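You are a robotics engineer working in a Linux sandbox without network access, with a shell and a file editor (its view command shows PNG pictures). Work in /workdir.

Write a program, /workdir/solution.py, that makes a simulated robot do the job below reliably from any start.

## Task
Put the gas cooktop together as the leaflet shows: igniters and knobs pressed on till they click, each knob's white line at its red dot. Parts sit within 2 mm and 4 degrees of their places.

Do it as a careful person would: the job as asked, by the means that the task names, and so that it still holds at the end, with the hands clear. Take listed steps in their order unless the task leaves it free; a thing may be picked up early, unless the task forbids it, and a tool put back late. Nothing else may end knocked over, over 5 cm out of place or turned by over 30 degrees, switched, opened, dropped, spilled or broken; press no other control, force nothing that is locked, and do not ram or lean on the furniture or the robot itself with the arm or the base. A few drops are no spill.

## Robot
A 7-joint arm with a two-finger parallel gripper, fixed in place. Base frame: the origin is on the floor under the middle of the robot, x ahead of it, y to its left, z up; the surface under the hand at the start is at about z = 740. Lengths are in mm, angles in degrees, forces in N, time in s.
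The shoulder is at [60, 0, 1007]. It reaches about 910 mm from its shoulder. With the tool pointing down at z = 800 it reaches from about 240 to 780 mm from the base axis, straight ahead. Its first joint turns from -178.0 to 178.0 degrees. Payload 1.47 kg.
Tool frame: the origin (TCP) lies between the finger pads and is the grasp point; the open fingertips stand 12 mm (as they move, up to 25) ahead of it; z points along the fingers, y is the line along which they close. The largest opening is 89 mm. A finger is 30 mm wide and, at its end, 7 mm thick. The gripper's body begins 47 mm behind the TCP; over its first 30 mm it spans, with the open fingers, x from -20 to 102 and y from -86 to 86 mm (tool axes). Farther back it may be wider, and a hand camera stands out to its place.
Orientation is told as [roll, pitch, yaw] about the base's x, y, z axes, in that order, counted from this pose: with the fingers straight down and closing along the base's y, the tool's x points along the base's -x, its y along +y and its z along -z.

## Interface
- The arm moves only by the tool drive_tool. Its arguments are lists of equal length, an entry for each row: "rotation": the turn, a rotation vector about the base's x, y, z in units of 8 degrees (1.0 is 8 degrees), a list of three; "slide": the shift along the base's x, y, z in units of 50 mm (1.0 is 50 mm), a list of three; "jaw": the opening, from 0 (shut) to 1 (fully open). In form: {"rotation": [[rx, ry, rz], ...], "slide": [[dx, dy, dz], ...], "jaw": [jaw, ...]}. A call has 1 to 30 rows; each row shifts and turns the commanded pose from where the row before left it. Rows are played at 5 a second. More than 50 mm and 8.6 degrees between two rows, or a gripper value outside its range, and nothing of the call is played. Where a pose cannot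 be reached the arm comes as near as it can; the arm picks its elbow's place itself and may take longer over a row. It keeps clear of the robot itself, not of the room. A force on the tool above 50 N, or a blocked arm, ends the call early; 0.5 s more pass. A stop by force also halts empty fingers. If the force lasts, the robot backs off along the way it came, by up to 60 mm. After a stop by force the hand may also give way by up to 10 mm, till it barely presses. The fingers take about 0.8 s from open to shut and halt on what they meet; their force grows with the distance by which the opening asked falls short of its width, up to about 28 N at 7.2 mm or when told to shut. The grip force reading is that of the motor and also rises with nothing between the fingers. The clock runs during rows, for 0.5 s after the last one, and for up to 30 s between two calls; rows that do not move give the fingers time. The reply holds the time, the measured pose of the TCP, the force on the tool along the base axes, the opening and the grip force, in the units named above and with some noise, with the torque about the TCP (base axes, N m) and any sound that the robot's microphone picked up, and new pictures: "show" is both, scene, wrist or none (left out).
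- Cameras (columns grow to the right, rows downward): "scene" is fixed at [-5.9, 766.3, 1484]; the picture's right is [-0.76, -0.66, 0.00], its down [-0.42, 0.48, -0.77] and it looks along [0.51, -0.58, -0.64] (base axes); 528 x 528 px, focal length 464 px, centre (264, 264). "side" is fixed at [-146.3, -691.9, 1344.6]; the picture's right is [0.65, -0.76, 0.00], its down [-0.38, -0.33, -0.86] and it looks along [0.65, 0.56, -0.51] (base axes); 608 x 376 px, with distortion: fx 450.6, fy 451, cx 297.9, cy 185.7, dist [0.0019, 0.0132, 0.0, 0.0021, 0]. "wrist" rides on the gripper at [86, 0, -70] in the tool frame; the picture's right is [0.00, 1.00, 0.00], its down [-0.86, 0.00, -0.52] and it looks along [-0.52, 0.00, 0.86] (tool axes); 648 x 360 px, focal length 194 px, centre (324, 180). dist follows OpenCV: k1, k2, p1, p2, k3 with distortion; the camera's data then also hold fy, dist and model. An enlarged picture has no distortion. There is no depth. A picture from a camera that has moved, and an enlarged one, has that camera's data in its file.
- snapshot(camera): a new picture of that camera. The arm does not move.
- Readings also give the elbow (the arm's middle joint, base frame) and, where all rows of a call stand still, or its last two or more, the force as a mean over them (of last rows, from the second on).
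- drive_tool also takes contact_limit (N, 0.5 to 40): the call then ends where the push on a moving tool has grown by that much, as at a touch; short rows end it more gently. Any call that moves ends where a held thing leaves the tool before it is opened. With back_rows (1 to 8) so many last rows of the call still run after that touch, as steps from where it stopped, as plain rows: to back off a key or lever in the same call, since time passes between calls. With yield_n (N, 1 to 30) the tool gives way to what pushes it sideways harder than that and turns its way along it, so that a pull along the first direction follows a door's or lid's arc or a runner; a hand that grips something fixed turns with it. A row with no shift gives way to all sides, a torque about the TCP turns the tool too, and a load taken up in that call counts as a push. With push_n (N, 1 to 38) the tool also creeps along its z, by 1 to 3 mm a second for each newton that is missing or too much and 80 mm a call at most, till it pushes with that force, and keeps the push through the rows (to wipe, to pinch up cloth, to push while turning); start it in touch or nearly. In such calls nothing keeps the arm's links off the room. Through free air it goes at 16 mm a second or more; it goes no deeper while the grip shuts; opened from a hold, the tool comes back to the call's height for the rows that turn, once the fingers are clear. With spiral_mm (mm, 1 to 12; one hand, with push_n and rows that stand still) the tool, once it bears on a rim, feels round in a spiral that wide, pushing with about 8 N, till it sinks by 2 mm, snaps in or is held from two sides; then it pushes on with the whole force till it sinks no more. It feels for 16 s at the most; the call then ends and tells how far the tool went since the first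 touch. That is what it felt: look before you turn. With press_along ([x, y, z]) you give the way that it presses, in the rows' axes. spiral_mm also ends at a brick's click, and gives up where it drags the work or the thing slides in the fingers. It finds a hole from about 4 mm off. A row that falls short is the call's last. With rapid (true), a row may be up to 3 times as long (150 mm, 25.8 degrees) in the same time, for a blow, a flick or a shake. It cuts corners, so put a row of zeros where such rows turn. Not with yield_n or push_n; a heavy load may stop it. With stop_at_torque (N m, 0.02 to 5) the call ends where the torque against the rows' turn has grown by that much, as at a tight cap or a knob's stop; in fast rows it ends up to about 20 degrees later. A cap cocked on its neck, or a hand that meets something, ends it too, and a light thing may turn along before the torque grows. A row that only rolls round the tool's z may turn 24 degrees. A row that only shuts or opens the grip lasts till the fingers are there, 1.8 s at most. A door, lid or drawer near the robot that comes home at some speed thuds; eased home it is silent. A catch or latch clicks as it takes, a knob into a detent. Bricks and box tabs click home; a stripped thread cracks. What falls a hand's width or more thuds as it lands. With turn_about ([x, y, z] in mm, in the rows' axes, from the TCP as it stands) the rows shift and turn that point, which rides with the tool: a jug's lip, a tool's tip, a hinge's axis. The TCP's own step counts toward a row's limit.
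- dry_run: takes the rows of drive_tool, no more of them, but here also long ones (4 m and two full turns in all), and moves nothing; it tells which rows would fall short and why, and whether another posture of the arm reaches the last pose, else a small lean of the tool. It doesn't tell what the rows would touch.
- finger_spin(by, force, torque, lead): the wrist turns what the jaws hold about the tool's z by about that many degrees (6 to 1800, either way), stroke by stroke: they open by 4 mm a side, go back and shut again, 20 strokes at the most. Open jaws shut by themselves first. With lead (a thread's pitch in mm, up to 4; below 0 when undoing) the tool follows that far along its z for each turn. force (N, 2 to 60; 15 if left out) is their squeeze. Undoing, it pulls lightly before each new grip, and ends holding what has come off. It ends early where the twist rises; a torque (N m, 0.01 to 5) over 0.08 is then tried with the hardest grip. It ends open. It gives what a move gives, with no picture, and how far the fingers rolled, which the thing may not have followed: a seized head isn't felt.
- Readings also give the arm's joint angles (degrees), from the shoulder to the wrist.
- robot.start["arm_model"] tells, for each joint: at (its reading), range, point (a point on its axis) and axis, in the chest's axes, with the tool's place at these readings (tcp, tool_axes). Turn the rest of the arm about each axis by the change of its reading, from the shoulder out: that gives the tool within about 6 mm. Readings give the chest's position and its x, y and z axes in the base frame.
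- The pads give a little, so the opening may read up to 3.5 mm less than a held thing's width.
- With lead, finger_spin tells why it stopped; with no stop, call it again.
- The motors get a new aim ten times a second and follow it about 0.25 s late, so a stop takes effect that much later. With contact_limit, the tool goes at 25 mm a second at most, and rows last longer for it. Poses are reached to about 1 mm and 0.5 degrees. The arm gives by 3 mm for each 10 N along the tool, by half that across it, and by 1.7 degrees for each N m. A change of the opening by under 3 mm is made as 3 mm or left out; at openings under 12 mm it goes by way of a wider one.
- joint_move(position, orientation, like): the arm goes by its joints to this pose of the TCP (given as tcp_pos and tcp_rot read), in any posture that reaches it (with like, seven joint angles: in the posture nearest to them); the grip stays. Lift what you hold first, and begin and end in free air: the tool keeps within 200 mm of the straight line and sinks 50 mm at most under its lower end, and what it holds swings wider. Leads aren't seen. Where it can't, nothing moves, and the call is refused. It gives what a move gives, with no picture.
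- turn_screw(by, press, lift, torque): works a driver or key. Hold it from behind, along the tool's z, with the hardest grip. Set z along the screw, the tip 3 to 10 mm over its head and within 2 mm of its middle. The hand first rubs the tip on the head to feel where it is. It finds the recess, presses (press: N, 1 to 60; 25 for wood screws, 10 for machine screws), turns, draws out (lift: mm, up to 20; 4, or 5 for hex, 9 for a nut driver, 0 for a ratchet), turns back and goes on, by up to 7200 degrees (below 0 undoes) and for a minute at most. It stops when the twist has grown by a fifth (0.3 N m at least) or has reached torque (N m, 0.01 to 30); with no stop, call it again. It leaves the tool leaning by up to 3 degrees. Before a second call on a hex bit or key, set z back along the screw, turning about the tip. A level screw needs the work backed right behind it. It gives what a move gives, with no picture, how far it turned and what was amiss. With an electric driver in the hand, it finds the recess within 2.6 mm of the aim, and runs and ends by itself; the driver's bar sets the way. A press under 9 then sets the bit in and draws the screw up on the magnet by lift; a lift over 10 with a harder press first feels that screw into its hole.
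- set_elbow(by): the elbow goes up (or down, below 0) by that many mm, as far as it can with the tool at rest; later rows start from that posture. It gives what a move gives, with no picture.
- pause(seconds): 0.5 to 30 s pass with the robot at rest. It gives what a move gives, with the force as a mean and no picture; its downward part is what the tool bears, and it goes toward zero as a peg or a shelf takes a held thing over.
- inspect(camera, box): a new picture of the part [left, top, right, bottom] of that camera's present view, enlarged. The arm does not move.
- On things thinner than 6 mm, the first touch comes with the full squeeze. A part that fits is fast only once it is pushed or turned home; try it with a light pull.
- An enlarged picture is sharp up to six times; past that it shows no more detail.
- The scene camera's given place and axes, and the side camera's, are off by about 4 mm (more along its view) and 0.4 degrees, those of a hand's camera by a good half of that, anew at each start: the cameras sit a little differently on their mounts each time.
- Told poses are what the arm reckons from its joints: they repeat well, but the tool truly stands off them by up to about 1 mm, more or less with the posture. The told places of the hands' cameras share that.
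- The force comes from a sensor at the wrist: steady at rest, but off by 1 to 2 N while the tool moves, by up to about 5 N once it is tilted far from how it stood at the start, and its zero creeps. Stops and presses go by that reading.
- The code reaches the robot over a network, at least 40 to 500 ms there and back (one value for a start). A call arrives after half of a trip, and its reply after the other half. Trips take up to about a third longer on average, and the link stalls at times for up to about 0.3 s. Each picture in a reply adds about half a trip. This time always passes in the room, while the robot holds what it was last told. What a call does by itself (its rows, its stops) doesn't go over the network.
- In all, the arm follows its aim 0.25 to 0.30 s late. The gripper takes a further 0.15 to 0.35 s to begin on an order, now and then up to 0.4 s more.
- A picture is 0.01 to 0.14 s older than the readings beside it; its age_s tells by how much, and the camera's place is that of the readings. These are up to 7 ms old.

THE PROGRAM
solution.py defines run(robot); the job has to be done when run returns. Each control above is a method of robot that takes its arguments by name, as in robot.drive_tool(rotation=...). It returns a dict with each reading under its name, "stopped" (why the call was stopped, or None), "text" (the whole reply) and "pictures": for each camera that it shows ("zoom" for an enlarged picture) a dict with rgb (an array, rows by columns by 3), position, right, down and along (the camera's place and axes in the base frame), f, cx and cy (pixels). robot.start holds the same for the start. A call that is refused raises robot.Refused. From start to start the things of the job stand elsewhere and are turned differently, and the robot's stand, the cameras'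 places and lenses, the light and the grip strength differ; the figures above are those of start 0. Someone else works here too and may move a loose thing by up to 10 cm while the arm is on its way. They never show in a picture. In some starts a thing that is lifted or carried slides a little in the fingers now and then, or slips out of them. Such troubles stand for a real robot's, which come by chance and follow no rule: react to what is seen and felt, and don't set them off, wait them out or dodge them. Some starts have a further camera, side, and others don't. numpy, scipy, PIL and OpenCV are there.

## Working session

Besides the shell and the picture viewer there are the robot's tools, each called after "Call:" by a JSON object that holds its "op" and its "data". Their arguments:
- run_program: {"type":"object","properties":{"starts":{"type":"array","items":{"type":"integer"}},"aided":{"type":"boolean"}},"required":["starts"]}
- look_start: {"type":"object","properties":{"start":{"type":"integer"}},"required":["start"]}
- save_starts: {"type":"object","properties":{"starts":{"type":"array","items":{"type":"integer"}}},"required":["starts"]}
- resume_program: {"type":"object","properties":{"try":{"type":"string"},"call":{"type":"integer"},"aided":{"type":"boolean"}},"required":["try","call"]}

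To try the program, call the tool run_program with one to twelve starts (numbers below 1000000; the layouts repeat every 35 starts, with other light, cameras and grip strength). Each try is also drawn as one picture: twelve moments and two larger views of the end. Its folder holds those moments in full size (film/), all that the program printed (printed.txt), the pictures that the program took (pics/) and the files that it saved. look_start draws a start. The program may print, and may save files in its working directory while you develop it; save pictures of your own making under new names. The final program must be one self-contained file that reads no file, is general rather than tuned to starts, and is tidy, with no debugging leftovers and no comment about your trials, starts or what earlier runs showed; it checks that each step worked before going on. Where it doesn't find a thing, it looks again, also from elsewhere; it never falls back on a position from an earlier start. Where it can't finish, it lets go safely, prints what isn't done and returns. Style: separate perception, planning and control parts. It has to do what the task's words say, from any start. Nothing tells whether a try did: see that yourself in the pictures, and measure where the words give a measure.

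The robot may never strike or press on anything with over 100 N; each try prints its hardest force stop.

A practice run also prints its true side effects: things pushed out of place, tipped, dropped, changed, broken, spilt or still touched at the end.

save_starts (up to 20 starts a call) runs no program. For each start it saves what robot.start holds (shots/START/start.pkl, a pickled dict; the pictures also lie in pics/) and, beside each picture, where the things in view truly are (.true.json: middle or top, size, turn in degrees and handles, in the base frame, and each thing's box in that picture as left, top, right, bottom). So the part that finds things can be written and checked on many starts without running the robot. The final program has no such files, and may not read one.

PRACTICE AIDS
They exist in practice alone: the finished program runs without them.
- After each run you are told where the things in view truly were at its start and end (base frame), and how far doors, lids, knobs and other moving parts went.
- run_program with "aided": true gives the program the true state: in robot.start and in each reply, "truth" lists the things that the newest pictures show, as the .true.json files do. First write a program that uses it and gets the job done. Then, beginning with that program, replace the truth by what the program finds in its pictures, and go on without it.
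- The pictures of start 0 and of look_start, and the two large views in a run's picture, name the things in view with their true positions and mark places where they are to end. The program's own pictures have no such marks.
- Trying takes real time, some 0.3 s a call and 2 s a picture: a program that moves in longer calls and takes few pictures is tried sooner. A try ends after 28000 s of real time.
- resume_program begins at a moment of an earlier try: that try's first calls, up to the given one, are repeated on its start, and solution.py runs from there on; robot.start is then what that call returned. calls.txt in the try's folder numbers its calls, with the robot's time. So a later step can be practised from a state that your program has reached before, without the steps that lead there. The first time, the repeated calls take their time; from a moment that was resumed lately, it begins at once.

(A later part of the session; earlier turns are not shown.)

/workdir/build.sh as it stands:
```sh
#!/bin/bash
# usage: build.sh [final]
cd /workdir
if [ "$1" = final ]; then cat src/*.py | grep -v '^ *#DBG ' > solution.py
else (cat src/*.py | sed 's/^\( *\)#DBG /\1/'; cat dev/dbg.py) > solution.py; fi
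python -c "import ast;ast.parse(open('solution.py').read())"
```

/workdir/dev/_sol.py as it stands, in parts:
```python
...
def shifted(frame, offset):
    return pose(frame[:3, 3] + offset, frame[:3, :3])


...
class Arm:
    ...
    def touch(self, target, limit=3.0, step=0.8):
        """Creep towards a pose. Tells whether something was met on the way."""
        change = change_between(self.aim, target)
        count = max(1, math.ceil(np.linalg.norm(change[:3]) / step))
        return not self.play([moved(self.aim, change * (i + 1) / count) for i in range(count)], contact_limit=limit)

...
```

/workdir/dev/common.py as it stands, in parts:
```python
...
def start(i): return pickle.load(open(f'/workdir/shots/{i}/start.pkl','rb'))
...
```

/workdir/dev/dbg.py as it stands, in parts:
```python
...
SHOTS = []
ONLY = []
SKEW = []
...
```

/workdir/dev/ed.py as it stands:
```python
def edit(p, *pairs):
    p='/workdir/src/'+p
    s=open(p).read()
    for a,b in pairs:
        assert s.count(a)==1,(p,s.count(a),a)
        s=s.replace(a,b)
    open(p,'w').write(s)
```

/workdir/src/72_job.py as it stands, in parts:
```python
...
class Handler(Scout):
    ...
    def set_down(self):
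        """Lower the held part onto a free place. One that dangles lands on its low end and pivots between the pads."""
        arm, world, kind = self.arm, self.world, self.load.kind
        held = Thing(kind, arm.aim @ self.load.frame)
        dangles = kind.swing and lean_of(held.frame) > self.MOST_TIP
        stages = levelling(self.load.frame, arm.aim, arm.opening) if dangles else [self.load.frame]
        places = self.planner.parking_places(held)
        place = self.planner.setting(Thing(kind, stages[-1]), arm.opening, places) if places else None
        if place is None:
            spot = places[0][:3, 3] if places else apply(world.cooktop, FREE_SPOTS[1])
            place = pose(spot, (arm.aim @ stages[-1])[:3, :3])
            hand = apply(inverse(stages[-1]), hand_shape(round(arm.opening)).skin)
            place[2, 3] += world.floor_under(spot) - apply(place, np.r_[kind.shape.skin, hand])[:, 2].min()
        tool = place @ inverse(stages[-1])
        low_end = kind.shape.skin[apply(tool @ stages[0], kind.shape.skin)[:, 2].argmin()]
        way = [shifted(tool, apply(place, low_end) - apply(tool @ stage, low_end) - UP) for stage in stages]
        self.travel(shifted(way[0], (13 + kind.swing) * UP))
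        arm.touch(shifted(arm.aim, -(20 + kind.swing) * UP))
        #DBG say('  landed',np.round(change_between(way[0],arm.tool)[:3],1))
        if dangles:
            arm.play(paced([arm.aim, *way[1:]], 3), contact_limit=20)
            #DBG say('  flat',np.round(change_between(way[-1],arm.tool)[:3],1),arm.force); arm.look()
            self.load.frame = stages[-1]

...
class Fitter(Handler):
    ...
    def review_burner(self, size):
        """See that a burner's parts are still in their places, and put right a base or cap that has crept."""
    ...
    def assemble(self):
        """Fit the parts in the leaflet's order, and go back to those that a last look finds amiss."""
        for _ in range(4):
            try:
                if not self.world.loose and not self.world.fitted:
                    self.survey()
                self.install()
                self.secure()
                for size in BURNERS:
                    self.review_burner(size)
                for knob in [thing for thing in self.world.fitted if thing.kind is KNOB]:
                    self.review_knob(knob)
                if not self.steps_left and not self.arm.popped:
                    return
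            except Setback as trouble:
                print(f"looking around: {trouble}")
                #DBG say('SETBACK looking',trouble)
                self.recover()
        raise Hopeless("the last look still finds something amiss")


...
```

```bash
cd /workdir && python - <<'E'
L=[l.split() for l in open('/workdir/runs/049_start122/calls.txt')]
c={'drive_tool':'d','pause':'p','inspect':'I','snapshot':'S','joint_move':'j'}
t0=0;out=''
for n,t,_,k in L[:300]:
    if int(n)>=58 and k=='drive_tool': out+=f'{float(t)-t0:.1f} '
    elif int(n)>=58 and k=='inspect': out+=f'\n{n}I '
    elif int(n)>=58 and k!='pause': out+=c[k]+' '
    t0=float(t)
print(out)
E
grep -n -E "set_jaw|rise|touch" runs/050_start122/out.txt | sed -n 1,30p | cut -c1-150
```

```text
58I 6.0 j 
62I 1.6 3.4 2.5 2.0 3.9 1.2 4.0 0.8 2.0 S 
74I 2.9 2.7 
78I 1.6 3.4 2.5 2.0 3.5 3.0 2.9 1.2 
88I S 1.5 2.8 1.0 1.0 1.0 1.6 1.8 2.0 2.8 3.3 
101I 5.4 2.2 j j 
107I 1.6 3.4 2.4 2.0 4.0 1.2 4.2 1.8 2.0 S 
119I 2.8 2.8 j j 2.6 
126I 1.6 3.4 2.7 2.0 3.8 2.2 1.2 
135I S 1.5 2.8 1.0 1.0 1.0 1.7 1.7 2.0 2.5 j j 3.2 
150I 4.2 
153I 1.5 3.4 2.0 2.0 5.3 1.2 
161I S 1.5 0.8 6.6 1.6 1.8 2.1 
170I 2.6 2.4 j 
175I 4.3 2.2 
179I 2.0 2.4 2.4 
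184I 1.7 
187I 4.1 2.1 
191I 1.5 3.4 2.0 2.0 4.3 3.2 1.2 
200I S 1.5 0.8 6.6 1.9 1.8 2.0 
209I 2.6 3.1 j 
214I 3.1 
217I 1.4 3.5 2.0 2.0 6.2 1.2 
225I S 1.5 0.8 4.3 1.8 2.0 
233I 2.8 j 2.7 
238I 3.2 
241I 1.5 3.4 2.0 1.8 4.3 3.3 1.4 
250I S 1.5 4.5 1.8 2.0 
257I 2.4 2.4 j 
262I 3.2 
265I 1.4 3.4 2.0 2.0 5.1 1.2 
273I S 1.5 3.3 1.8 2.0 
280I 2.5 j 2.4 
285I 2.8 
288I 1.4 3.4 2.0 2.0 5.3 1.2 
296I S 1.6 0.8 3.1 
8:14.9 play<set_jaw<measure_cooktop<explore<run<<module><_run_code [399.3, -198.1, 1157.9] F[0.1, 0.0, 0.2] w13.7  
11:24.3 play<touch<measure_cooktop<explore<run<<module><_run_code [468.8, -340.2, 804.3] F[-0.4, -0.1, 0.3] w13.7  stopped in row 25: the force on the
50:120.1 play<touch<close_on<take<fit_part<install<assemble [322.8, -234.8, 771.1] F[0.0, -0.2, 0.5] w34.0  
51:122.6 play<touch<close_on<take<fit_part<install<assemble [322.5, -234.9, 764.9] F[-0.2, -0.2, 0.9] w34.0  stopped in row 10: the force on the tool 
52:124.4 play<set_jaw<close_on<take<fit_part<install<assemble [322.4, -235.0, 765.3] F[-0.4, -0.1, 1.2] w28.8  
55:133.8 play<touch<set_down<park<fit_part<install<assemble [446.1, -309.3, 804.3] F[-0.2, -0.1, 0.8] w28.8  stopped in row 19: the force on the tool 
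56:135.7 play<set_jaw<let_go<park<fit_part<install<assemble [446.1, -309.3, 804.4] F[0.0, -0.4, 0.5] w35.7  
57:137.7 play<rise<let_go<park<fit_part<install<assemble [445.9, -308.6, 858.8] F[0.3, -0.4, 0.4] w35.7  
63:150.2 play<touch<close_on<take<fit_part<install<assemble [462.1, -299.6, 809.7] F[0.1, -0.1, 0.7] w20.8  
64:152.7 play<touch<close_on<take<fit_part<install<assemble [462.6, -299.6, 804.5] F[0.1, -0.5, 1.1] w20.8  stopped in row 10: the force on the tool c
65:154.4 play<set_jaw<close_on<take<fit_part<install<assemble [462.6, -299.6, 804.5] F[0.1, -0.5, 0.7] w8.8  
72:170.6 play<touch<lower<put<fit_part<install<assemble [584.8, -283.1, 814.2] F[0.0, 0.0, 1.2] w8.8  stopped in row 14: the force on the tool changed
77:177.0 play<set_jaw<let_go<fit_part<install<assemble<run [584.8, -283.7, 811.9] F[0.4, -0.3, 0.5] w16.0  
78:179.0 play<rise<let_go<fit_part<install<assemble<run [584.8, -283.5, 866.1] F[-0.1, -0.2, 0.1] w16.0  
88:202.4 play<touch<close_on<take<fit_part<install<assemble [292.2, -174.7, 770.7] F[-0.3, 0.2, 0.3] w16.8  
89:204.7 play<touch<close_on<take<fit_part<install<assemble [291.9, -174.5, 765.4] F[0.0, 0.1, 0.2] w16.8  stopped in row 9: the force on the tool cha
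90:206.7 play<set_jaw<close_on<take<fit_part<install<assemble [291.9, -174.5, 765.4] F[0.0, 0.2, 0.4] w8.8  
93:216.1 play<touch<set_down<park<fit_part<install<assemble [439.1, -318.2, 804.4] F[-0.3, 0.0, 0.6] w8.8  stopped in row 19: the force on the tool ch
94:217.9 play<set_jaw<let_go<park<fit_part<install<assemble [439.1, -318.2, 804.4] F[0.0, -0.1, 0.5] w15.5  
95:219.9 play<rise<let_go<park<fit_part<install<assemble [438.5, -317.8, 859.8] F[0.3, 0.1, 0.2] w15.5  
104:238.0 play<touch<close_on<take<fit_part<install<assemble [457.2, -296.9, 810.5] F[-0.1, 0.1, 0.8] w20.4  
105:240.8 play<touch<close_on<take<fit_part<install<assemble [457.3, -296.7, 804.6] F[0.2, -0.2, 1.2] w20.8  stopped in row 10: the force on the tool 
106:242.8 play<set_jaw<close_on<take<fit_part<install<assemble [457.2, -296.7, 804.6] F[0.1, 0.0, 0.7] w8.8  
113:257.2 play<touch<lower<put<fit_part<install<assemble [423.1, -445.9, 814.6] F[-0.3, 0.2, 0.7] w8.8  stopped in row 10: the force on the tool chang
118:263.6 play<set_jaw<let_go<fit_part<install<assemble<run [423.5, -446.7, 812.0] F[-0.3, 0.2, 0.4] w16.0  
119:265.6 play<rise<let_go<fit_part<install<assemble<run [423.6, -446.7, 866.3] F[-0.2, 0.1, 0.3] w16.0  
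128:283.8 play<touch<close_on<take<fit_part<install<assemble [646.0, -58.7, 773.2] F[0.0, 0.0, 0.5] w70.3  
129:285.9 play<touch<close_on<take<fit_part<install<assemble [646.0, -58.6, 768.8] F[0.0, 0.2, 0.2] w70.3  
130:287.9 play<set_jaw<close_on<take<fit_part<install<assemble [646.0, -58.6, 768.8] F[-0.3, 0.2, 0.2] w56.1  
135:303.4 play<touch<lower<put<fit_part<install<assemble [540.4, -267.7, 811.2] F[0.0, 0.2, -1.1] w56.1  
```

Call:
{"op": "resume_program", "data": {"try": "049_start122", "call": 148}}

```text
start 122: the program ran to its end; ended at 276 s after 0 calls; force stops 1, the hardest at 50 N; side effects: none; picture: runs/052_start122/film.png
truly, at the start (base frame, mm): large burner base middle [645.0, -58.0, 749.0], turned -133.0 degrees; large burner crown middle [660.0, 109.0, 749.0], turned -9.0 degrees; large burner cap middle [472.0, 25.0, 747.0], turned 126.0 degrees; pan support middle [793.0, -219.0, 766.0], turned 133.0 degrees; knob seal middle [271.0, -228.0, 744.0], turned -31.0 degrees; knob collar middle [183.0, -333.0, 745.0], turned -59.0 degrees; small burner base middle [29.0, -526.0, 749.0], turned -60.0 degrees; small burner crown middle [43.0, -689.0, 749.0], turned -14.0 degrees; small burner cap middle [130.0, -611.0, 747.0], turned -1.0 degrees; pan support middle [296.0, -811.0, 766.0], turned 112.0 degrees; knob seal middle [240.0, -270.0, 744.0], turned 61.0 degrees; knob collar middle [69.0, -430.0, 745.0], turned 41.0 degrees; igniter middle [323.0, -236.0, 744.0], turned -162.0 degrees; burner knob middle [446.0, -59.0, 753.0], turned -20.0 degrees; igniter middle [301.0, -175.0, 744.0], turned 174.0 degrees; burner knob middle [410.0, -129.0, 753.0], turned 171.0 degrees
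truly, at the end (base frame, mm): large burner base middle [645.0, -58.0, 749.0], turned -133.0 degrees; large burner crown middle [660.0, 109.0, 749.0], turned -9.0 degrees; large burner cap middle [472.0, 25.0, 747.0], turned 126.0 degrees; pan support middle [793.0, -219.0, 766.0], turned 133.0 degrees; knob seal middle [271.0, -228.0, 744.0], turned -31.0 degrees; knob collar middle [183.0, -333.0, 745.0], turned -59.0 degrees; small burner base middle [29.0, -526.0, 749.0], turned -60.0 degrees; small burner crown middle [43.0, -689.0, 749.0], turned -14.0 degrees; small burner cap middle [130.0, -611.0, 747.0], turned -1.0 degrees; pan support middle [296.0, -811.0, 766.0], turned 112.0 degrees; knob seal middle [240.0, -270.0, 744.0], turned 61.0 degrees; knob collar middle [69.0, -430.0, 745.0], turned 41.0 degrees; igniter middle [567.0, -296.0, 795.0], turned 22.0 degrees; burner knob middle [446.0, -59.0, 753.0], turned -20.0 degrees; igniter middle [429.0, -426.0, 796.0], turned -95.0 degrees; burner knob middle [410.0, -129.0, 753.0], turned 171.0 degrees
{'stopped': None, 'clock': 276.4, 'tcp_pos': [587.3, -52.5, 908.7], 'contact_force': [-0.1, -0.1, 0.4], 'gripper_width': 88.8, 'stops so far': '1, the hardest at 50 N'}
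```

```bash
cd /workdir && python - <<'E'
for s in (118,127):
    L=[l.split() for l in open(f'/workdir/runs/049_start{s}/calls.txt')]
    t0=0;out=[]
    for i,(n,t,_,k) in enumerate(L):
        d=float(t)-t0
        if k=='drive_tool' and d<0.95: out.append(f'{n}:{d:.1f}')
        t0=float(t)
    print(s,*out)
E
```

```text
118 139:0.9 164:0.9 189:0.9 291:0.9 315:0.9 538:0.9 557:0.9
127
```

Call:
{"op": "resume_program", "data": {"try": "049_start122", "call": 70}}

```text
start 122: the program ran to its end; ended at 141 s after 0 calls; force stops 1, the hardest at 50 N; side effects: none; picture: runs/053_start122/film.png
truly, at the start (base frame, mm): large burner base middle [645.0, -58.0, 749.0], turned -133.0 degrees; large burner crown middle [660.0, 109.0, 749.0], turned -9.0 degrees; large burner cap middle [472.0, 25.0, 747.0], turned 126.0 degrees; pan support middle [793.0, -219.0, 766.0], turned 133.0 degrees; knob seal middle [271.0, -228.0, 744.0], turned -31.0 degrees; knob collar middle [183.0, -333.0, 745.0], turned -59.0 degrees; small burner base middle [29.0, -526.0, 749.0], turned -60.0 degrees; small burner crown middle [43.0, -689.0, 749.0], turned -14.0 degrees; small burner cap middle [130.0, -611.0, 747.0], turned -1.0 degrees; pan support middle [296.0, -811.0, 766.0], turned 112.0 degrees; knob seal middle [240.0, -270.0, 744.0], turned 61.0 degrees; knob collar middle [69.0, -430.0, 745.0], turned 41.0 degrees; igniter middle [323.0, -236.0, 744.0], turned -162.0 degrees; burner knob middle [446.0, -59.0, 753.0], turned -20.0 degrees; igniter middle [301.0, -175.0, 744.0], turned 174.0 degrees; burner knob middle [410.0, -129.0, 753.0], turned 171.0 degrees
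truly, at the end (base frame, mm): large burner base middle [645.0, -58.0, 749.0], turned -133.0 degrees; large burner crown middle [660.0, 109.0, 749.0], turned -9.0 degrees; large burner cap middle [472.0, 25.0, 747.0], turned 126.0 degrees; pan support middle [793.0, -219.0, 766.0], turned 133.0 degrees; knob seal middle [271.0, -228.0, 744.0], turned -31.0 degrees; knob collar middle [183.0, -333.0, 745.0], turned -59.0 degrees; small burner base middle [29.0, -526.0, 749.0], turned -60.0 degrees; small burner crown middle [43.0, -689.0, 749.0], turned -14.0 degrees; small burner cap middle [130.0, -611.0, 747.0], turned -1.0 degrees; pan support middle [296.0, -811.0, 766.0], turned 112.0 degrees; knob seal middle [240.0, -270.0, 744.0], turned 61.0 degrees; knob collar middle [69.0, -430.0, 745.0], turned 41.0 degrees; igniter middle [448.0, -312.0, 784.0], turned -47.0 degrees; burner knob middle [446.0, -59.0, 753.0], turned -20.0 degrees; igniter middle [301.0, -175.0, 744.0], turned 174.0 degrees; burner knob middle [410.0, -129.0, 753.0], turned 171.0 degrees
{'stopped': None, 'clock': 140.5, 'tcp_pos': [448.9, -311.6, 804.1], 'contact_force': [-0.1, -0.3, 0.5], 'gripper_width': 35.3, 'stops so far': '1, the hardest at 50 N'}
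```

Call:
{"op": "resume_program", "data": {"try": "049_start122", "call": 66}}

```text
start 122: the program ran to its end; ended at 130 s after 0 calls; force stops 0; side effects: ck igniter0 is still touched; picture: runs/054_start122/film.png
truly, at the start (base frame, mm): large burner base middle [645.0, -58.0, 749.0], turned -133.0 degrees; large burner crown middle [660.0, 109.0, 749.0], turned -9.0 degrees; large burner cap middle [472.0, 25.0, 747.0], turned 126.0 degrees; pan support middle [793.0, -219.0, 766.0], turned 133.0 degrees; knob seal middle [271.0, -228.0, 744.0], turned -31.0 degrees; knob collar middle [183.0, -333.0, 745.0], turned -59.0 degrees; small burner base middle [29.0, -526.0, 749.0], turned -60.0 degrees; small burner crown middle [43.0, -689.0, 749.0], turned -14.0 degrees; small burner cap middle [130.0, -611.0, 747.0], turned -1.0 degrees; pan support middle [296.0, -811.0, 766.0], turned 112.0 degrees; knob seal middle [240.0, -270.0, 744.0], turned 61.0 degrees; knob collar middle [69.0, -430.0, 745.0], turned 41.0 degrees; igniter middle [323.0, -236.0, 744.0], turned -162.0 degrees; burner knob middle [446.0, -59.0, 753.0], turned -20.0 degrees; igniter middle [301.0, -175.0, 744.0], turned 174.0 degrees; burner knob middle [410.0, -129.0, 753.0], turned 171.0 degrees
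truly, at the end (base frame, mm): large burner base middle [645.0, -58.0, 749.0], turned -133.0 degrees; large burner crown middle [660.0, 109.0, 749.0], turned -9.0 degrees; large burner cap middle [472.0, 25.0, 747.0], turned 126.0 degrees; pan support middle [793.0, -219.0, 766.0], turned 133.0 degrees; knob seal middle [271.0, -228.0, 744.0], turned -31.0 degrees; knob collar middle [183.0, -333.0, 745.0], turned -59.0 degrees; small burner base middle [29.0, -526.0, 749.0], turned -60.0 degrees; small burner crown middle [43.0, -689.0, 749.0], turned -14.0 degrees; small burner cap middle [130.0, -611.0, 747.0], turned -1.0 degrees; pan support middle [296.0, -811.0, 766.0], turned 112.0 degrees; knob seal middle [240.0, -270.0, 744.0], turned 61.0 degrees; knob collar middle [69.0, -430.0, 745.0], turned 41.0 degrees; igniter middle [323.0, -237.0, 744.0], turned -76.0 degrees; burner knob middle [446.0, -59.0, 753.0], turned -20.0 degrees; igniter middle [301.0, -175.0, 744.0], turned 174.0 degrees; burner knob middle [410.0, -129.0, 753.0], turned 171.0 degrees
{'stopped': None, 'clock': 129.6, 'tcp_pos': [324.7, -239.6, 765.0], 'contact_force': [-1.5, -0.5, 3.3], 'gripper_width': 28.3}
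```

Call:
{"op": "resume_program", "data": {"try": "049_start122", "call": 69}}

```text
start 122: the program ran to its end; ended at 139 s after 0 calls; force stops 1, the hardest at 50 N; side effects: ck igniter0 is still touched; picture: runs/055_start122/film.png
truly, at the start (base frame, mm): large burner base middle [645.0, -58.0, 749.0], turned -133.0 degrees; large burner crown middle [660.0, 109.0, 749.0], turned -9.0 degrees; large burner cap middle [472.0, 25.0, 747.0], turned 126.0 degrees; pan support middle [793.0, -219.0, 766.0], turned 133.0 degrees; knob seal middle [271.0, -228.0, 744.0], turned -31.0 degrees; knob collar middle [183.0, -333.0, 745.0], turned -59.0 degrees; small burner base middle [29.0, -526.0, 749.0], turned -60.0 degrees; small burner crown middle [43.0, -689.0, 749.0], turned -14.0 degrees; small burner cap middle [130.0, -611.0, 747.0], turned -1.0 degrees; pan support middle [296.0, -811.0, 766.0], turned 112.0 degrees; knob seal middle [240.0, -270.0, 744.0], turned 61.0 degrees; knob collar middle [69.0, -430.0, 745.0], turned 41.0 degrees; igniter middle [323.0, -236.0, 744.0], turned -162.0 degrees; burner knob middle [446.0, -59.0, 753.0], turned -20.0 degrees; igniter middle [301.0, -175.0, 744.0], turned 174.0 degrees; burner knob middle [410.0, -129.0, 753.0], turned 171.0 degrees
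truly, at the end (base frame, mm): large burner base middle [645.0, -58.0, 749.0], turned -133.0 degrees; large burner crown middle [660.0, 109.0, 749.0], turned -9.0 degrees; large burner cap middle [472.0, 25.0, 747.0], turned 126.0 degrees; pan support middle [793.0, -219.0, 766.0], turned 133.0 degrees; knob seal middle [271.0, -228.0, 744.0], turned -31.0 degrees; knob collar middle [183.0, -333.0, 745.0], turned -59.0 degrees; small burner base middle [29.0, -526.0, 749.0], turned -60.0 degrees; small burner crown middle [43.0, -689.0, 749.0], turned -14.0 degrees; small burner cap middle [130.0, -611.0, 747.0], turned -1.0 degrees; pan support middle [296.0, -811.0, 766.0], turned 112.0 degrees; knob seal middle [240.0, -270.0, 744.0], turned 61.0 degrees; knob collar middle [69.0, -430.0, 745.0], turned 41.0 degrees; igniter middle [446.0, -309.0, 784.0], turned -45.0 degrees; burner knob middle [446.0, -59.0, 753.0], turned -20.0 degrees; igniter middle [301.0, -175.0, 744.0], turned 174.0 degrees; burner knob middle [410.0, -129.0, 753.0], turned 171.0 degrees
{'stopped': 'stopped in row 18: the force on the tool passed its limit at 50 N (the readings are from after the stop); the commanded pose is now the measured one', 'clock': 138.7, 'tcp_pos': [449.7, -311.1, 806.0], 'contact_force': [1.2, -0.3, 1.4], 'gripper_width': 28.3, 'stops so far': '1, the hardest at 50 N'}
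```

Call:
{"op": "resume_program", "data": {"try": "049_start118", "call": 148}}

```text
start 118: the program ran to its end; ended at 288 s after 0 calls; force stops 1, the hardest at 50 N; side effects: none; picture: runs/056_start118/film.png
truly, at the start (base frame, mm): large burner base middle [573.0, 391.0, 749.0], turned -117.0 degrees; large burner crown middle [405.0, 447.0, 749.0], turned 41.0 degrees; large burner cap middle [434.0, 337.0, 747.0], turned -90.0 degrees; pan support middle [765.0, 380.0, 766.0], turned 9.0 degrees; knob seal middle [391.0, -71.0, 744.0], turned -114.0 degrees; knob collar middle [421.0, -182.0, 745.0], turned 18.0 degrees; small burner base middle [535.0, -338.0, 749.0], turned -67.0 degrees; small burner crown middle [416.0, -492.0, 749.0], turned -5.0 degrees; small burner cap middle [426.0, -374.0, 747.0], turned 26.0 degrees; pan support middle [715.0, -388.0, 766.0], turned -23.0 degrees; knob seal middle [435.0, -15.0, 744.0], turned -84.0 degrees; knob collar middle [416.0, -282.0, 745.0], turned 174.0 degrees; igniter middle [420.0, 116.0, 744.0], turned 176.0 degrees; burner knob middle [429.0, 263.0, 753.0], turned 51.0 degrees; igniter middle [378.0, -9.0, 744.0], turned 53.0 degrees; burner knob middle [405.0, 165.0, 753.0], turned 115.0 degrees
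truly, at the end (base frame, mm): large burner base middle [573.0, 391.0, 749.0], turned -117.0 degrees; large burner crown middle [405.0, 447.0, 749.0], turned 41.0 degrees; large burner cap middle [434.0, 337.0, 747.0], turned -90.0 degrees; pan support middle [765.0, 380.0, 766.0], turned 9.0 degrees; knob seal middle [391.0, -71.0, 744.0], turned -114.0 degrees; knob collar middle [421.0, -182.0, 745.0], turned 18.0 degrees; small burner base middle [535.0, -338.0, 749.0], turned -67.0 degrees; small burner crown middle [416.0, -492.0, 749.0], turned -5.0 degrees; small burner cap middle [426.0, -374.0, 747.0], turned 26.0 degrees; pan support middle [715.0, -388.0, 766.0], turned -23.0 degrees; knob seal middle [435.0, -15.0, 744.0], turned -84.0 degrees; knob collar middle [416.0, -282.0, 745.0], turned 174.0 degrees; igniter middle [654.0, -48.0, 795.0], turned 86.0 degrees; burner knob middle [429.0, 263.0, 753.0], turned 51.0 degrees; igniter middle [660.0, 142.0, 795.0], turned -54.0 degrees; burner knob middle [405.0, 165.0, 753.0], turned 115.0 degrees
{'stopped': None, 'clock': 288.2, 'tcp_pos': [525.3, 354.4, 898.6], 'contact_force': [0.1, 0.1, -0.6], 'gripper_width': 88.8, 'stops so far': '1, the hardest at 50 N'}
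```

Call:
{"op": "resume_program", "data": {"try": "049_start127", "call": 135}}

```text
start 127: the program ran to its end; ended at 299 s after 0 calls; force stops 1, the hardest at 50 N; side effects: none; picture: runs/057_start127/film.png
truly, at the start (base frame, mm): large burner base middle [561.0, 313.0, 749.0], turned 85.0 degrees; large burner crown middle [426.0, 391.0, 749.0], turned -157.0 degrees; large burner cap middle [420.0, 260.0, 747.0], turned -15.0 degrees; pan support middle [762.0, 357.0, 766.0], turned -130.0 degrees; knob seal middle [332.0, -1.0, 744.0], turned 140.0 degrees; knob collar middle [346.0, -155.0, 745.0], turned -49.0 degrees; small burner base middle [529.0, -387.0, 749.0], turned -65.0 degrees; small burner crown middle [510.0, -504.0, 749.0], turned -24.0 degrees; small burner cap middle [393.0, -549.0, 747.0], turned -24.0 degrees; pan support middle [737.0, -459.0, 766.0], turned 62.0 degrees; knob seal middle [343.0, -69.0, 744.0], turned -21.0 degrees; knob collar middle [370.0, -247.0, 745.0], turned -93.0 degrees; igniter middle [320.0, 22.0, 744.0], turned -10.0 degrees; burner knob middle [370.0, 162.0, 753.0], turned -39.0 degrees; igniter middle [370.0, -13.0, 765.0], turned -90.0 degrees; burner knob middle [367.0, 90.0, 753.0], turned 84.0 degrees
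truly, at the end (base frame, mm): large burner base middle [561.0, 313.0, 749.0], turned 85.0 degrees; large burner crown middle [426.0, 391.0, 749.0], turned -157.0 degrees; large burner cap middle [420.0, 260.0, 747.0], turned -15.0 degrees; pan support middle [762.0, 357.0, 766.0], turned -130.0 degrees; knob seal middle [332.0, -3.0, 744.0], turned 143.0 degrees; knob collar middle [346.0, -155.0, 745.0], turned -49.0 degrees; small burner base middle [529.0, -387.0, 749.0], turned -65.0 degrees; small burner crown middle [510.0, -504.0, 749.0], turned -24.0 degrees; small burner cap middle [393.0, -549.0, 747.0], turned -24.0 degrees; pan support middle [737.0, -459.0, 766.0], turned 62.0 degrees; knob seal middle [343.0, -69.0, 744.0], turned -21.0 degrees; knob collar middle [370.0, -247.0, 745.0], turned -93.0 degrees; igniter middle [610.0, 92.0, 795.0], turned 4.0 degrees; burner knob middle [370.0, 162.0, 753.0], turned -39.0 degrees; igniter middle [604.0, -98.0, 795.0], turned -101.0 degrees; burner knob middle [367.0, 90.0, 753.0], turned 84.0 degrees
{'stopped': None, 'clock': 299.2, 'tcp_pos': [560.5, 312.2, 822.5], 'contact_force': [-0.8, -0.1, 0.4], 'gripper_width': 69.5, 'stops so far': '1, the hardest at 50 N'}
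```

```bash
cd /workdir && cat > solution.py <<'E'
def run(robot):
    r = robot.start
    print(r['tcp_pos'], r['tcp_rot'], r['gripper_width'], r['gripper_force'])
    robot.inspect(camera='wrist', box=[270, 170, 378, 230])
    r = robot.drive_tool(slide=[[0, 0, -0.8 / 50]] * 12, rotation=[[0, 0, 0]] * 12, jaw=[0] * 12, contact_limit=3)
    for i in range(9):
        r = robot.drive_tool(slide=[[0, 0, -0.8 / 50]], rotation=[[0, 0, 0]], jaw=[0])
        print(r['tcp_pos'], r['contact_force'], r['wrist_torque'], r['gripper_width'], r['stopped'], r.get('heard'))
        if r['stopped'] or r['contact_force'][2] > 5: break
    robot.inspect(camera='wrist', box=[270, 170, 378, 230])
E
```

```text
(no output)
```

Call:
{"op": "resume_program", "data": {"try": "049_start122", "call": 68}}

```text
start 122: the program ran to its end; ended at 142 s after 7 calls; force stops 1, the hardest at 50 N; side effects: ck igniter0 is still touched; ck igniter0 does not stay where it was left; picture: runs/058_start122/film.png
truly, at the start (base frame, mm): large burner base middle [645.0, -58.0, 749.0], turned -133.0 degrees; large burner crown middle [660.0, 109.0, 749.0], turned -9.0 degrees; large burner cap middle [472.0, 25.0, 747.0], turned 126.0 degrees; pan support middle [793.0, -219.0, 766.0], turned 133.0 degrees; knob seal middle [271.0, -228.0, 744.0], turned -31.0 degrees; knob collar middle [183.0, -333.0, 745.0], turned -59.0 degrees; small burner base middle [29.0, -526.0, 749.0], turned -60.0 degrees; small burner crown middle [43.0, -689.0, 749.0], turned -14.0 degrees; small burner cap middle [130.0, -611.0, 747.0], turned -1.0 degrees; pan support middle [296.0, -811.0, 766.0], turned 112.0 degrees; knob seal middle [240.0, -270.0, 744.0], turned 61.0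 degrees; knob collar middle [69.0, -430.0, 745.0], turned 41.0 degrees; igniter middle [323.0, -236.0, 744.0], turned -162.0 degrees; burner knob middle [446.0, -59.0, 753.0], turned -20.0 degrees; igniter middle [301.0, -175.0, 744.0], turned 174.0 degrees; burner knob middle [410.0, -129.0, 753.0], turned 171.0 degrees
truly, at the end (base frame, mm): large burner base middle [645.0, -58.0, 749.0], turned -133.0 degrees; large burner crown middle [660.0, 109.0, 749.0], turned -9.0 degrees; large burner cap middle [472.0, 25.0, 747.0], turned 126.0 degrees; pan support middle [793.0, -219.0, 766.0], turned 133.0 degrees; knob seal middle [271.0, -228.0, 744.0], turned -31.0 degrees; knob collar middle [183.0, -333.0, 745.0], turned -59.0 degrees; small burner base middle [29.0, -526.0, 749.0], turned -60.0 degrees; small burner crown middle [43.0, -689.0, 749.0], turned -14.0 degrees; small burner cap middle [130.0, -611.0, 747.0], turned -1.0 degrees; pan support middle [296.0, -811.0, 766.0], turned 112.0 degrees; knob seal middle [240.0, -270.0, 744.0], turned 61.0 degrees; knob collar middle [69.0, -430.0, 745.0], turned 41.0 degrees; igniter middle [446.0, -310.0, 784.0], turned -61.0 degrees; burner knob middle [446.0, -59.0, 753.0], turned -20.0 degrees; igniter middle [301.0, -175.0, 744.0], turned 174.0 degrees; burner knob middle [410.0, -129.0, 753.0], turned 171.0 degrees
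[449.8, -311.9, 815.5] [-0.2, -0.2, 147.1] 28.3 28.0
[448.8, -312.0, 806.3] [-0.2, -0.4, 0.5] [0.06, -0.02, 0.0] 28.3 None None
[448.9, -312.0, 805.5] [-0.1, -0.4, 0.4] [0.06, -0.02, 0.0] 28.3 None None
[448.9, -312.1, 804.2] [0.0, -0.4, 0.5] [0.05, -0.01, 0.0] 28.3 None None
[449.5, -313.0, 804.7] [0.6, -0.7, 1.1] [0.09, 0.06, 0.01] 28.3 stopped in row 1: the force on the tool passed its limit at 50 N (the readings are from after the stop); the commanded pose is now the measured one None
```

```bash
cd /workdir && cat > solution.py <<'E'
import numpy as np
def run(robot):
    def go(d, n=3, rot=(0,0,0), **k):
        return robot.drive_tool(slide=[(np.array(d)/n/50).tolist()]*n, rotation=[(np.array(rot)/n/8).tolist()]*n, jaw=[0]*n, **k)
    r = robot.start
    a = np.radians(r['tcp_rot'][2]); X = np.array([np.cos(a), np.sin(a), 0]); Y = np.array([-np.sin(a), np.cos(a), 0])
    r = go([0,0,-6])
    for name, rot in (('flat', 0*X), ('about y 3', 3*Y), ('about x 2', 2*X-3*Y), ('about x -2', -4*X)):
        r = go([0,0,0], rot=rot); out = []
        for i in range(7):
            r = go([0,0,-8], 10, contact_limit=3)
            out.append((r['tcp_pos'][2], '50' if 'limit at' in (r['stopped'] or '') else 'ok', r['gripper_width']))
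            r = go([(-1)**i*3+0.3, 1.0, 809.5-r['tcp_pos'][2]])
        print(name, out)
E
```

```text
(no output)
```

Call:
{"op": "resume_program", "data": {"try": "049_start122", "call": 68}}

```text
start 122: the program ran to its end; ended at 211 s after 61 calls; force stops 39, the hardest at 50 N; side effects: ck igniter0 is still touched; picture: runs/059_start122/film.png
truly, at the start (base frame, mm): large burner base middle [645.0, -58.0, 749.0], turned -133.0 degrees; large burner crown middle [660.0, 109.0, 749.0], turned -9.0 degrees; large burner cap middle [472.0, 25.0, 747.0], turned 126.0 degrees; pan support middle [793.0, -219.0, 766.0], turned 133.0 degrees; knob seal middle [271.0, -228.0, 744.0], turned -31.0 degrees; knob collar middle [183.0, -333.0, 745.0], turned -59.0 degrees; small burner base middle [29.0, -526.0, 749.0], turned -60.0 degrees; small burner crown middle [43.0, -689.0, 749.0], turned -14.0 degrees; small burner cap middle [130.0, -611.0, 747.0], turned -1.0 degrees; pan support middle [296.0, -811.0, 766.0], turned 112.0 degrees; knob seal middle [240.0, -270.0, 744.0], turned 61.0 degrees; knob collar middle [69.0, -430.0, 745.0], turned 41.0 degrees; igniter middle [323.0, -236.0, 744.0], turned -162.0 degrees; burner knob middle [446.0, -59.0, 753.0], turned -20.0 degrees; igniter middle [301.0, -175.0, 744.0], turned 174.0 degrees; burner knob middle [410.0, -129.0, 753.0], turned 171.0 degrees
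truly, at the end (base frame, mm): large burner base middle [645.0, -58.0, 749.0], turned -133.0 degrees; large burner crown middle [660.0, 109.0, 749.0], turned -9.0 degrees; large burner cap middle [472.0, 25.0, 747.0], turned 126.0 degrees; pan support middle [793.0, -219.0, 766.0], turned 133.0 degrees; knob seal middle [271.0, -228.0, 744.0], turned -31.0 degrees; knob collar middle [183.0, -333.0, 745.0], turned -59.0 degrees; small burner base middle [29.0, -526.0, 749.0], turned -60.0 degrees; small burner crown middle [43.0, -689.0, 749.0], turned -14.0 degrees; small burner cap middle [130.0, -611.0, 747.0], turned -1.0 degrees; pan support middle [296.0, -811.0, 766.0], turned 112.0 degrees; knob seal middle [240.0, -270.0, 744.0], turned 61.0 degrees; knob collar middle [69.0, -430.0, 745.0], turned 41.0 degrees; igniter middle [453.0, -294.0, 788.0], turned -85.0 degrees; burner knob middle [446.0, -59.0, 753.0], turned -20.0 degrees; igniter middle [301.0, -175.0, 744.0], turned 174.0 degrees; burner knob middle [410.0, -129.0, 753.0], turned 171.0 degrees
flat [(804.3, 'ok', 28.3), (805.0, '50', 28.3), (804.8, '50', 28.3), (806.0, '50', 28.3), (805.7, '50', 28.3), (804.7, '50', 28.3), (804.9, '50', 28.3)]
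about y 3 [(805.2, '50', 28.3), (805.6, '50', 28.3), (806.3, '50', 28.3), (805.3, '50', 28.3), (806.8, '50', 28.3), (806.6, '50', 28.3), (805.5, '50', 28.3)]
about x 2 [(807.3, 'ok', 28.3), (804.8, '50', 28.3), (805.8, '50', 28.3), (806.2, '50', 28.3), (804.7, '50', 28.3), (805.2, '50', 28.8), (806.0, '50', 28.3)]
about x -2 [(807.7, '50', 28.3), (805.9, 'ok', 28.3), (805.0, 'ok', 28.3), (807.3, '50', 28.3), (806.7, '50', 28.3), (806.2, 'ok', 28.3), (805.0, '50', 28.3)]
```

```bash
cd /workdir && cat > solution.py <<'E'
def run(robot):
    print({k: v for k, v in robot.start.items() if k in ('stops so far', 'stopped', 'clock', 'tcp_pos', 'contact_force', 'gripper_width', 'heard')})
E
python - <<'E'
for s in (118,127):
    L=[l.split() for l in open(f'/workdir/runs/049_start{s}/calls.txt')]
    c={'drive_tool':'d','pause':'p','inspect':'I','snapshot':'S','joint_move':'j'}
    t0=0;out=''
    for n,t,_,k in L[:130]:
        if int(n)>=58 and k=='drive_tool': out+=f'{n}:{float(t)-t0:.1f} '
        elif int(n)>=58 and k=='inspect': out+=f'\n{n}I '
        elif int(n)>=58 and k!='pause': out+=c[k]+' '
        t0=float(t)
    print(s,out)
E
grep -h -E "set_jaw<close_on|touch<set_down" runs/050_start118/out.txt runs/050_start127/out.txt | grep -E "w(8|2[0-9])\.[0-9] " | cut -c1-140 | head -20
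```

```text
118 
58I 59:6.1 j j 62:2.6 
64I 65:1.9 66:3.5 67:2.4 68:2.0 69:4.2 70:1.3 71:4.6 72:1.9 73:2.1 S 
76I 77:3.1 
79I 80:1.7 81:3.6 82:2.7 83:1.9 84:3.7 85:2.7 j j 88:2.7 89:1.3 
91I S 93:1.7 94:3.3 95:1.1 96:1.1 97:1.2 98:1.1 99:1.9 100:1.9 101:2.2 102:2.4 103:2.3 
105I 106:5.5 107:2.2 
109I 110:1.8 111:3.5 112:2.7 113:2.1 114:3.9 j 116:2.3 117:1.3 118:5.0 119:2.2 120:2.2 S 
123I 124:2.9 125:2.5 
127I 128:1.8 129:3.5 130:2.4 
127 
59I 60:6.6 j j 
64I 65:2.1 66:3.8 67:2.8 68:2.4 69:4.9 70:1.6 71:4.4 72:2.3 73:2.4 S 
76I 77:3.5 
79I 80:2.1 81:3.8 82:2.2 83:2.3 84:3.9 85:3.0 86:3.0 87:1.6 
89I S 91:2.1 92:1.2 93:3.6 94:1.4 95:1.4 96:1.5 97:2.0 98:2.2 99:2.4 100:3.1 101:3.0 j j 
105I 106:6.9 j j 
110I 111:2.1 112:3.8 113:2.4 114:2.2 115:4.7 116:1.7 
118I S 120:2.1 121:3.7 122:1.5 123:1.4 124:1.3 125:1.5 126:2.1 127:2.0 128:2.4 129:3.7 
136.5 play<set_jaw<close_on<take<fit_part<install<assemble [377.1, -11.2, 764.9] F[0.3, -0.3, 0.6] w8.7  
146.6 play<touch<set_down<park<fit_part<install<assemble [585.0, 47.4, 803.7] F[-0.2, -0.2, 0.6] w8.7  stopped in row 19: the force on the t
166.7 play<set_jaw<close_on<take<fit_part<install<assemble [586.4, 30.7, 804.7] F[-0.9, 0.2, -0.5] w8.7  
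225.7 play<set_jaw<close_on<take<fit_part<install<assemble [420.0, 122.5, 764.6] F[-0.5, 0.2, 2.5] w28.8  
237.8 play<touch<set_down<park<fit_part<install<assemble [592.1, 47.0, 803.5] F[0.4, 0.0, 0.3] w28.8  stopped in row 19: the force on the to
260.3 play<set_jaw<close_on<take<fit_part<install<assemble [582.9, 28.3, 804.9] F[-1.1, 0.4, -0.6] w8.7  
150.8 play<set_jaw<close_on<take<fit_part<install<assemble [316.6, 25.5, 765.1] F[0.2, -0.1, 1.1] w8.8  
161.9 play<touch<set_down<park<fit_part<install<assemble [534.9, -0.0, 803.9] F[0.1, -0.7, 0.5] w8.8  stopped in row 18: the force on the to
185.3 play<set_jaw<close_on<take<fit_part<install<assemble [534.8, 11.7, 804.7] F[-0.2, 0.3, -0.7] w8.8  
278.7 play<set_jaw<close_on<take<fit_part<install<assemble [369.6, -14.1, 787.1] F[-0.7, 0.0, 0.2] w8.8  
```

Call:
{"op": "resume_program", "data": {"try": "049_start127", "call": 71}}

```text
start 127: the program ran to its end; ended at 167 s after 0 calls; force stops 1, the hardest at 50 N; side effects: ck igniter0 is still touched; picture: runs/060_start127/film.png
truly, at the start (base frame, mm): large burner base middle [561.0, 313.0, 749.0], turned 85.0 degrees; large burner crown middle [426.0, 391.0, 749.0], turned -157.0 degrees; large burner cap middle [420.0, 260.0, 747.0], turned -15.0 degrees; pan support middle [762.0, 357.0, 766.0], turned -130.0 degrees; knob seal middle [332.0, -1.0, 744.0], turned 140.0 degrees; knob collar middle [346.0, -155.0, 745.0], turned -49.0 degrees; small burner base middle [529.0, -387.0, 749.0], turned -65.0 degrees; small burner crown middle [510.0, -504.0, 749.0], turned -24.0 degrees; small burner cap middle [393.0, -549.0, 747.0], turned -24.0 degrees; pan support middle [737.0, -459.0, 766.0], turned 62.0 degrees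; knob seal middle [343.0, -69.0, 744.0], turned -21.0 degrees; knob collar middle [370.0, -247.0, 745.0], turned -93.0 degrees; igniter middle [320.0, 22.0, 744.0], turned -10.0 degrees; burner knob middle [370.0, 162.0, 753.0], turned -39.0 degrees; igniter middle [370.0, -13.0, 765.0], turned -90.0 degrees; burner knob middle [367.0, 90.0, 753.0], turned 84.0 degrees
truly, at the end (base frame, mm): large burner base middle [561.0, 313.0, 749.0], turned 85.0 degrees; large burner crown middle [426.0, 391.0, 749.0], turned -157.0 degrees; large burner cap middle [420.0, 260.0, 747.0], turned -15.0 degrees; pan support middle [762.0, 357.0, 766.0], turned -130.0 degrees; knob seal middle [332.0, -3.0, 744.0], turned 143.0 degrees; knob collar middle [346.0, -155.0, 745.0], turned -49.0 degrees; small burner base middle [529.0, -387.0, 749.0], turned -65.0 degrees; small burner crown middle [510.0, -504.0, 749.0], turned -24.0 degrees; small burner cap middle [393.0, -549.0, 747.0], turned -24.0 degrees; pan support middle [737.0, -459.0, 766.0], turned 62.0 degrees; knob seal middle [343.0, -69.0, 744.0], turned -21.0 degrees; knob collar middle [370.0, -247.0, 745.0], turned -93.0 degrees; igniter middle [535.0, -6.0, 784.0], turned -180.0 degrees; burner knob middle [370.0, 162.0, 753.0], turned -39.0 degrees; igniter middle [370.0, -13.0, 765.0], turned -90.0 degrees; burner knob middle [367.0, 90.0, 753.0], turned 84.0 degrees
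{'stopped': 'stopped in row 18: the force on the tool passed its limit at 50 N (the readings are from after the stop); the commanded pose is now the measured one', 'clock': 166.8, 'tcp_pos': [534.9, -0.4, 805.0], 'contact_force': [0.4, -0.2, 1.0], 'gripper_width': 8.8, 'stops so far': '1, the hardest at 50 N'}
```

Call:
{"op": "resume_program", "data": {"try": "049_start118", "call": 118}}

```text
start 118: the program ran to its end; ended at 237 s after 0 calls; force stops 1, the hardest at 50 N; side effects: ck igniter0 is still touched; picture: runs/061_start118/film.png
truly, at the start (base frame, mm): large burner base middle [573.0, 391.0, 749.0], turned -117.0 degrees; large burner crown middle [405.0, 447.0, 749.0], turned 41.0 degrees; large burner cap middle [434.0, 337.0, 747.0], turned -90.0 degrees; pan support middle [765.0, 380.0, 766.0], turned 9.0 degrees; knob seal middle [391.0, -71.0, 744.0], turned -114.0 degrees; knob collar middle [421.0, -182.0, 745.0], turned 18.0 degrees; small burner base middle [535.0, -338.0, 749.0], turned -67.0 degrees; small burner crown middle [416.0, -492.0, 749.0], turned -5.0 degrees; small burner cap middle [426.0, -374.0, 747.0], turned 26.0 degrees; pan support middle [715.0, -388.0, 766.0], turned -23.0 degrees; knob seal middle [435.0, -15.0, 744.0], turned -84.0 degrees; knob collar middle [416.0, -282.0, 745.0], turned 174.0 degrees; igniter middle [420.0, 116.0, 744.0], turned 176.0 degrees; burner knob middle [429.0, 263.0, 753.0], turned 51.0 degrees; igniter middle [378.0, -9.0, 744.0], turned 53.0 degrees; burner knob middle [405.0, 165.0, 753.0], turned 115.0 degrees
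truly, at the end (base frame, mm): large burner base middle [573.0, 391.0, 749.0], turned -117.0 degrees; large burner crown middle [405.0, 447.0, 749.0], turned 41.0 degrees; large burner cap middle [434.0, 337.0, 747.0], turned -90.0 degrees; pan support middle [765.0, 380.0, 766.0], turned 9.0 degrees; knob seal middle [391.0, -71.0, 744.0], turned -114.0 degrees; knob collar middle [421.0, -182.0, 745.0], turned 18.0 degrees; small burner base middle [535.0, -338.0, 749.0], turned -67.0 degrees; small burner crown middle [416.0, -492.0, 749.0], turned -5.0 degrees; small burner cap middle [426.0, -374.0, 747.0], turned 26.0 degrees; pan support middle [715.0, -388.0, 766.0], turned -23.0 degrees; knob seal middle [435.0, -15.0, 744.0], turned -84.0 degrees; knob collar middle [416.0, -282.0, 745.0], turned 174.0 degrees; igniter middle [586.0, 47.0, 784.0], turned 179.0 degrees; burner knob middle [429.0, 263.0, 753.0], turned 51.0 degrees; igniter middle [660.0, 142.0, 795.0], turned -54.0 degrees; burner knob middle [405.0, 165.0, 753.0], turned 115.0 degrees
{'stopped': 'stopped in row 22: the force on the tool passed its limit at 50 N (the readings are from after the stop); the commanded pose is now the measured one', 'clock': 236.8, 'tcp_pos': [590.4, 46.7, 803.7], 'contact_force': [0.7, 0.5, 1.1], 'gripper_width': 28.8, 'stops so far': '1, the hardest at 50 N'}
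```

```bash
cd /workdir && python - <<'E'
import glob,re,numpy as np
Z=[];P=[];stops=0
for f in sorted(glob.glob('runs/0[34]*/out.txt')):
    L=open(f).read().split('\n'); cur=None
    for i,l in enumerate(L):
        if ' take ' in l: cur=l.split(' take ')[1].split('[')[0].strip()
        if 'landed' in l and cur=='igniter':
            z=float(re.findall(r'[-\d.]+',l.split('landed')[1])[2]); Z.append(z)
            if 'STOP' in L[i-1] or 'STOP' in L[i-2]: stops+=1; print(f,L[i-1][:60],l)
            for m in L[i:i+4]:
                if 'parked' in m: P.append(np.hypot(*[float(x) for x in re.findall(r'[-\d.]+',m.split('[')[1])[:2]]))
print(len(Z),stops,np.percentile(Z,[0,5,25,50,75,95,98,100]).round(1),np.percentile(P,[50,75,90,97,100]).round(1))
E
grep -n "def fit_resting" -A32 src/46_parts.py; grep -n "def fit_lying_igniter" -A16 src/46_parts.py
```

```text
76 0 [ 0.1  0.3  0.6  0.7  1.   1.2  2.2 13.4] [ 2.6  3.2  3.9  4.9 34.7]
174:def fit_resting(views, kind, frame, in_front=(), turn_known=False):
175-    """A thing drawn onto the pictures from a rough frame, sliding and turning only as a thing at rest can."""
176-    if kind is IGNITER and is_lying(frame):
177-        frame = fit_lying_igniter(views, frame, in_front)
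178-    else:
179-        if kind.mark and not turn_known:
180-            frame = turns_to_mark(views, kind, frame)[0]
181-        frame = best_shift(views, kind.shape, frame, grid(3, 0.6), in_front)
182-        starts = turns_to_mark(views, kind, frame) if kind.mark else []
183-        fits = [fit(views, kind.shape, start, SLIDE_TURN if kind.period else SLIDE, (2, 1.2, 0.8, 0.5), in_front)
184-                for start in ([frame] if turn_known or not starts else []) + starts]
185-        frame = max(fits, key=lambda f: edge_match(views, kind.shape, f, in_front) + 0.015 * (f is fits[0]))
186-    return rated(views, kind, frame, in_front)
187-
188-
189-def igniters_in_holder(view, holder):
190-    """The igniters that stand in the holder: an empty hole shows as a dark spot."""
191-    wood, found = view.colours(apply(holder.frame, HOLDER.face), ()), []
192-    for hole in HOLES:
193-        igniter = Thing(IGNITER, holder.frame @ pose(hole - PLUG_LENGTH * UP), 0.7)
194-        spot = view.colours(apply(holder.frame, hole + annulus(0.5, 2, 0)), ())
195-        if len(wood) and len(spot) and np.percentile(spot.max(1), 20) > 0.43 * np.median(wood.max(1)):
196-            found.append(igniter)
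197-    return found
198-
199-
200-TILTS = [turn(angle * towards(side)) for angle, count in ((0, 1), (13, 6), (26, 10), (39, 12), (52, 12))
201-         for side in np.arange(count) * 360 / count]
202-
203-
204-def tilted_guesses(view, kind, point):
205-    """Rough frames of a round part that may lie aslant, with its middle near a point and about as high."""
206-    step = max(float(view.pixel_size(point)), kind.rings[0][0] / 22)
164:def fit_lying_igniter(views, frame, in_front=()):
165-    middle, plug_heading = apply(frame, (0, 0, CERAMIC_MIDDLE)), heading(-frame[:3, 2])
166-    tries = [best_shift(views, IGNITER.shape, lying(middle, plug_heading + flip + twist), grid(3.5, 0.5), in_front)
167-             for flip in (0, 180) for twist in (0, -7, 7, -14, 14)]
168-    tries.sort(key=lambda f: -edge_match(views, IGNITER.shape, f, in_front))
169-    fits = [fit(views, IGNITER.shape, f, SLIDE_TURN, (0.8, 0.5, 0.4), in_front, pivot=(0, 0, CERAMIC_MIDDLE))
170-            for f in tries[:3]]
171-    return max(fits, key=lambda f: edge_match(views, IGNITER.shape, f, in_front))
172-
173-
174-def fit_resting(views, kind, frame, in_front=(), turn_known=False):
175-    """A thing drawn onto the pictures from a rough frame, sliding and turning only as a thing at rest can."""
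176-    if kind is IGNITER and is_lying(frame):
177-        frame = fit_lying_igniter(views, frame, in_front)
178-    else:
179-        if kind.mark and not turn_known:
180-            frame = turns_to_mark(views, kind, frame)[0]
```

```bash
cd /workdir && python - <<'E'
import sys; sys.path.insert(0,'dev')
from ed import edit
edit('72_job.py',
('''        """Lower the held part onto a free place. One that dangles lands on its low end and pivots between the pads."""
''','''        """Lower the held part onto a free place; an igniter stops just short, so as not to be pressed on its side.

        A part that dangles lands on its low end and pivots between the pads.
        """
'''),
('''        arm.touch(shifted(arm.aim, -(20 + kind.swing) * UP))
''','''        arm.touch(shifted(way[0], (2.2 if kind is IGNITER else -7) * UP))
'''))
E
sed -i 's/^ONLY = \[\]/ONLY = [IGNITER]/' dev/dbg.py; ./build.sh; python - <<'E'
s=open('/workdir/solution.py').read()
s=s.replace("""                for size in BURNERS:
                    self.review_burner(size)
""","")
open('/workdir/solution.py','w').write(s)
E
sed -i 's/^ONLY = \[IGNITER\]/ONLY = []/' dev/dbg.py
```

```text
(no output)
```

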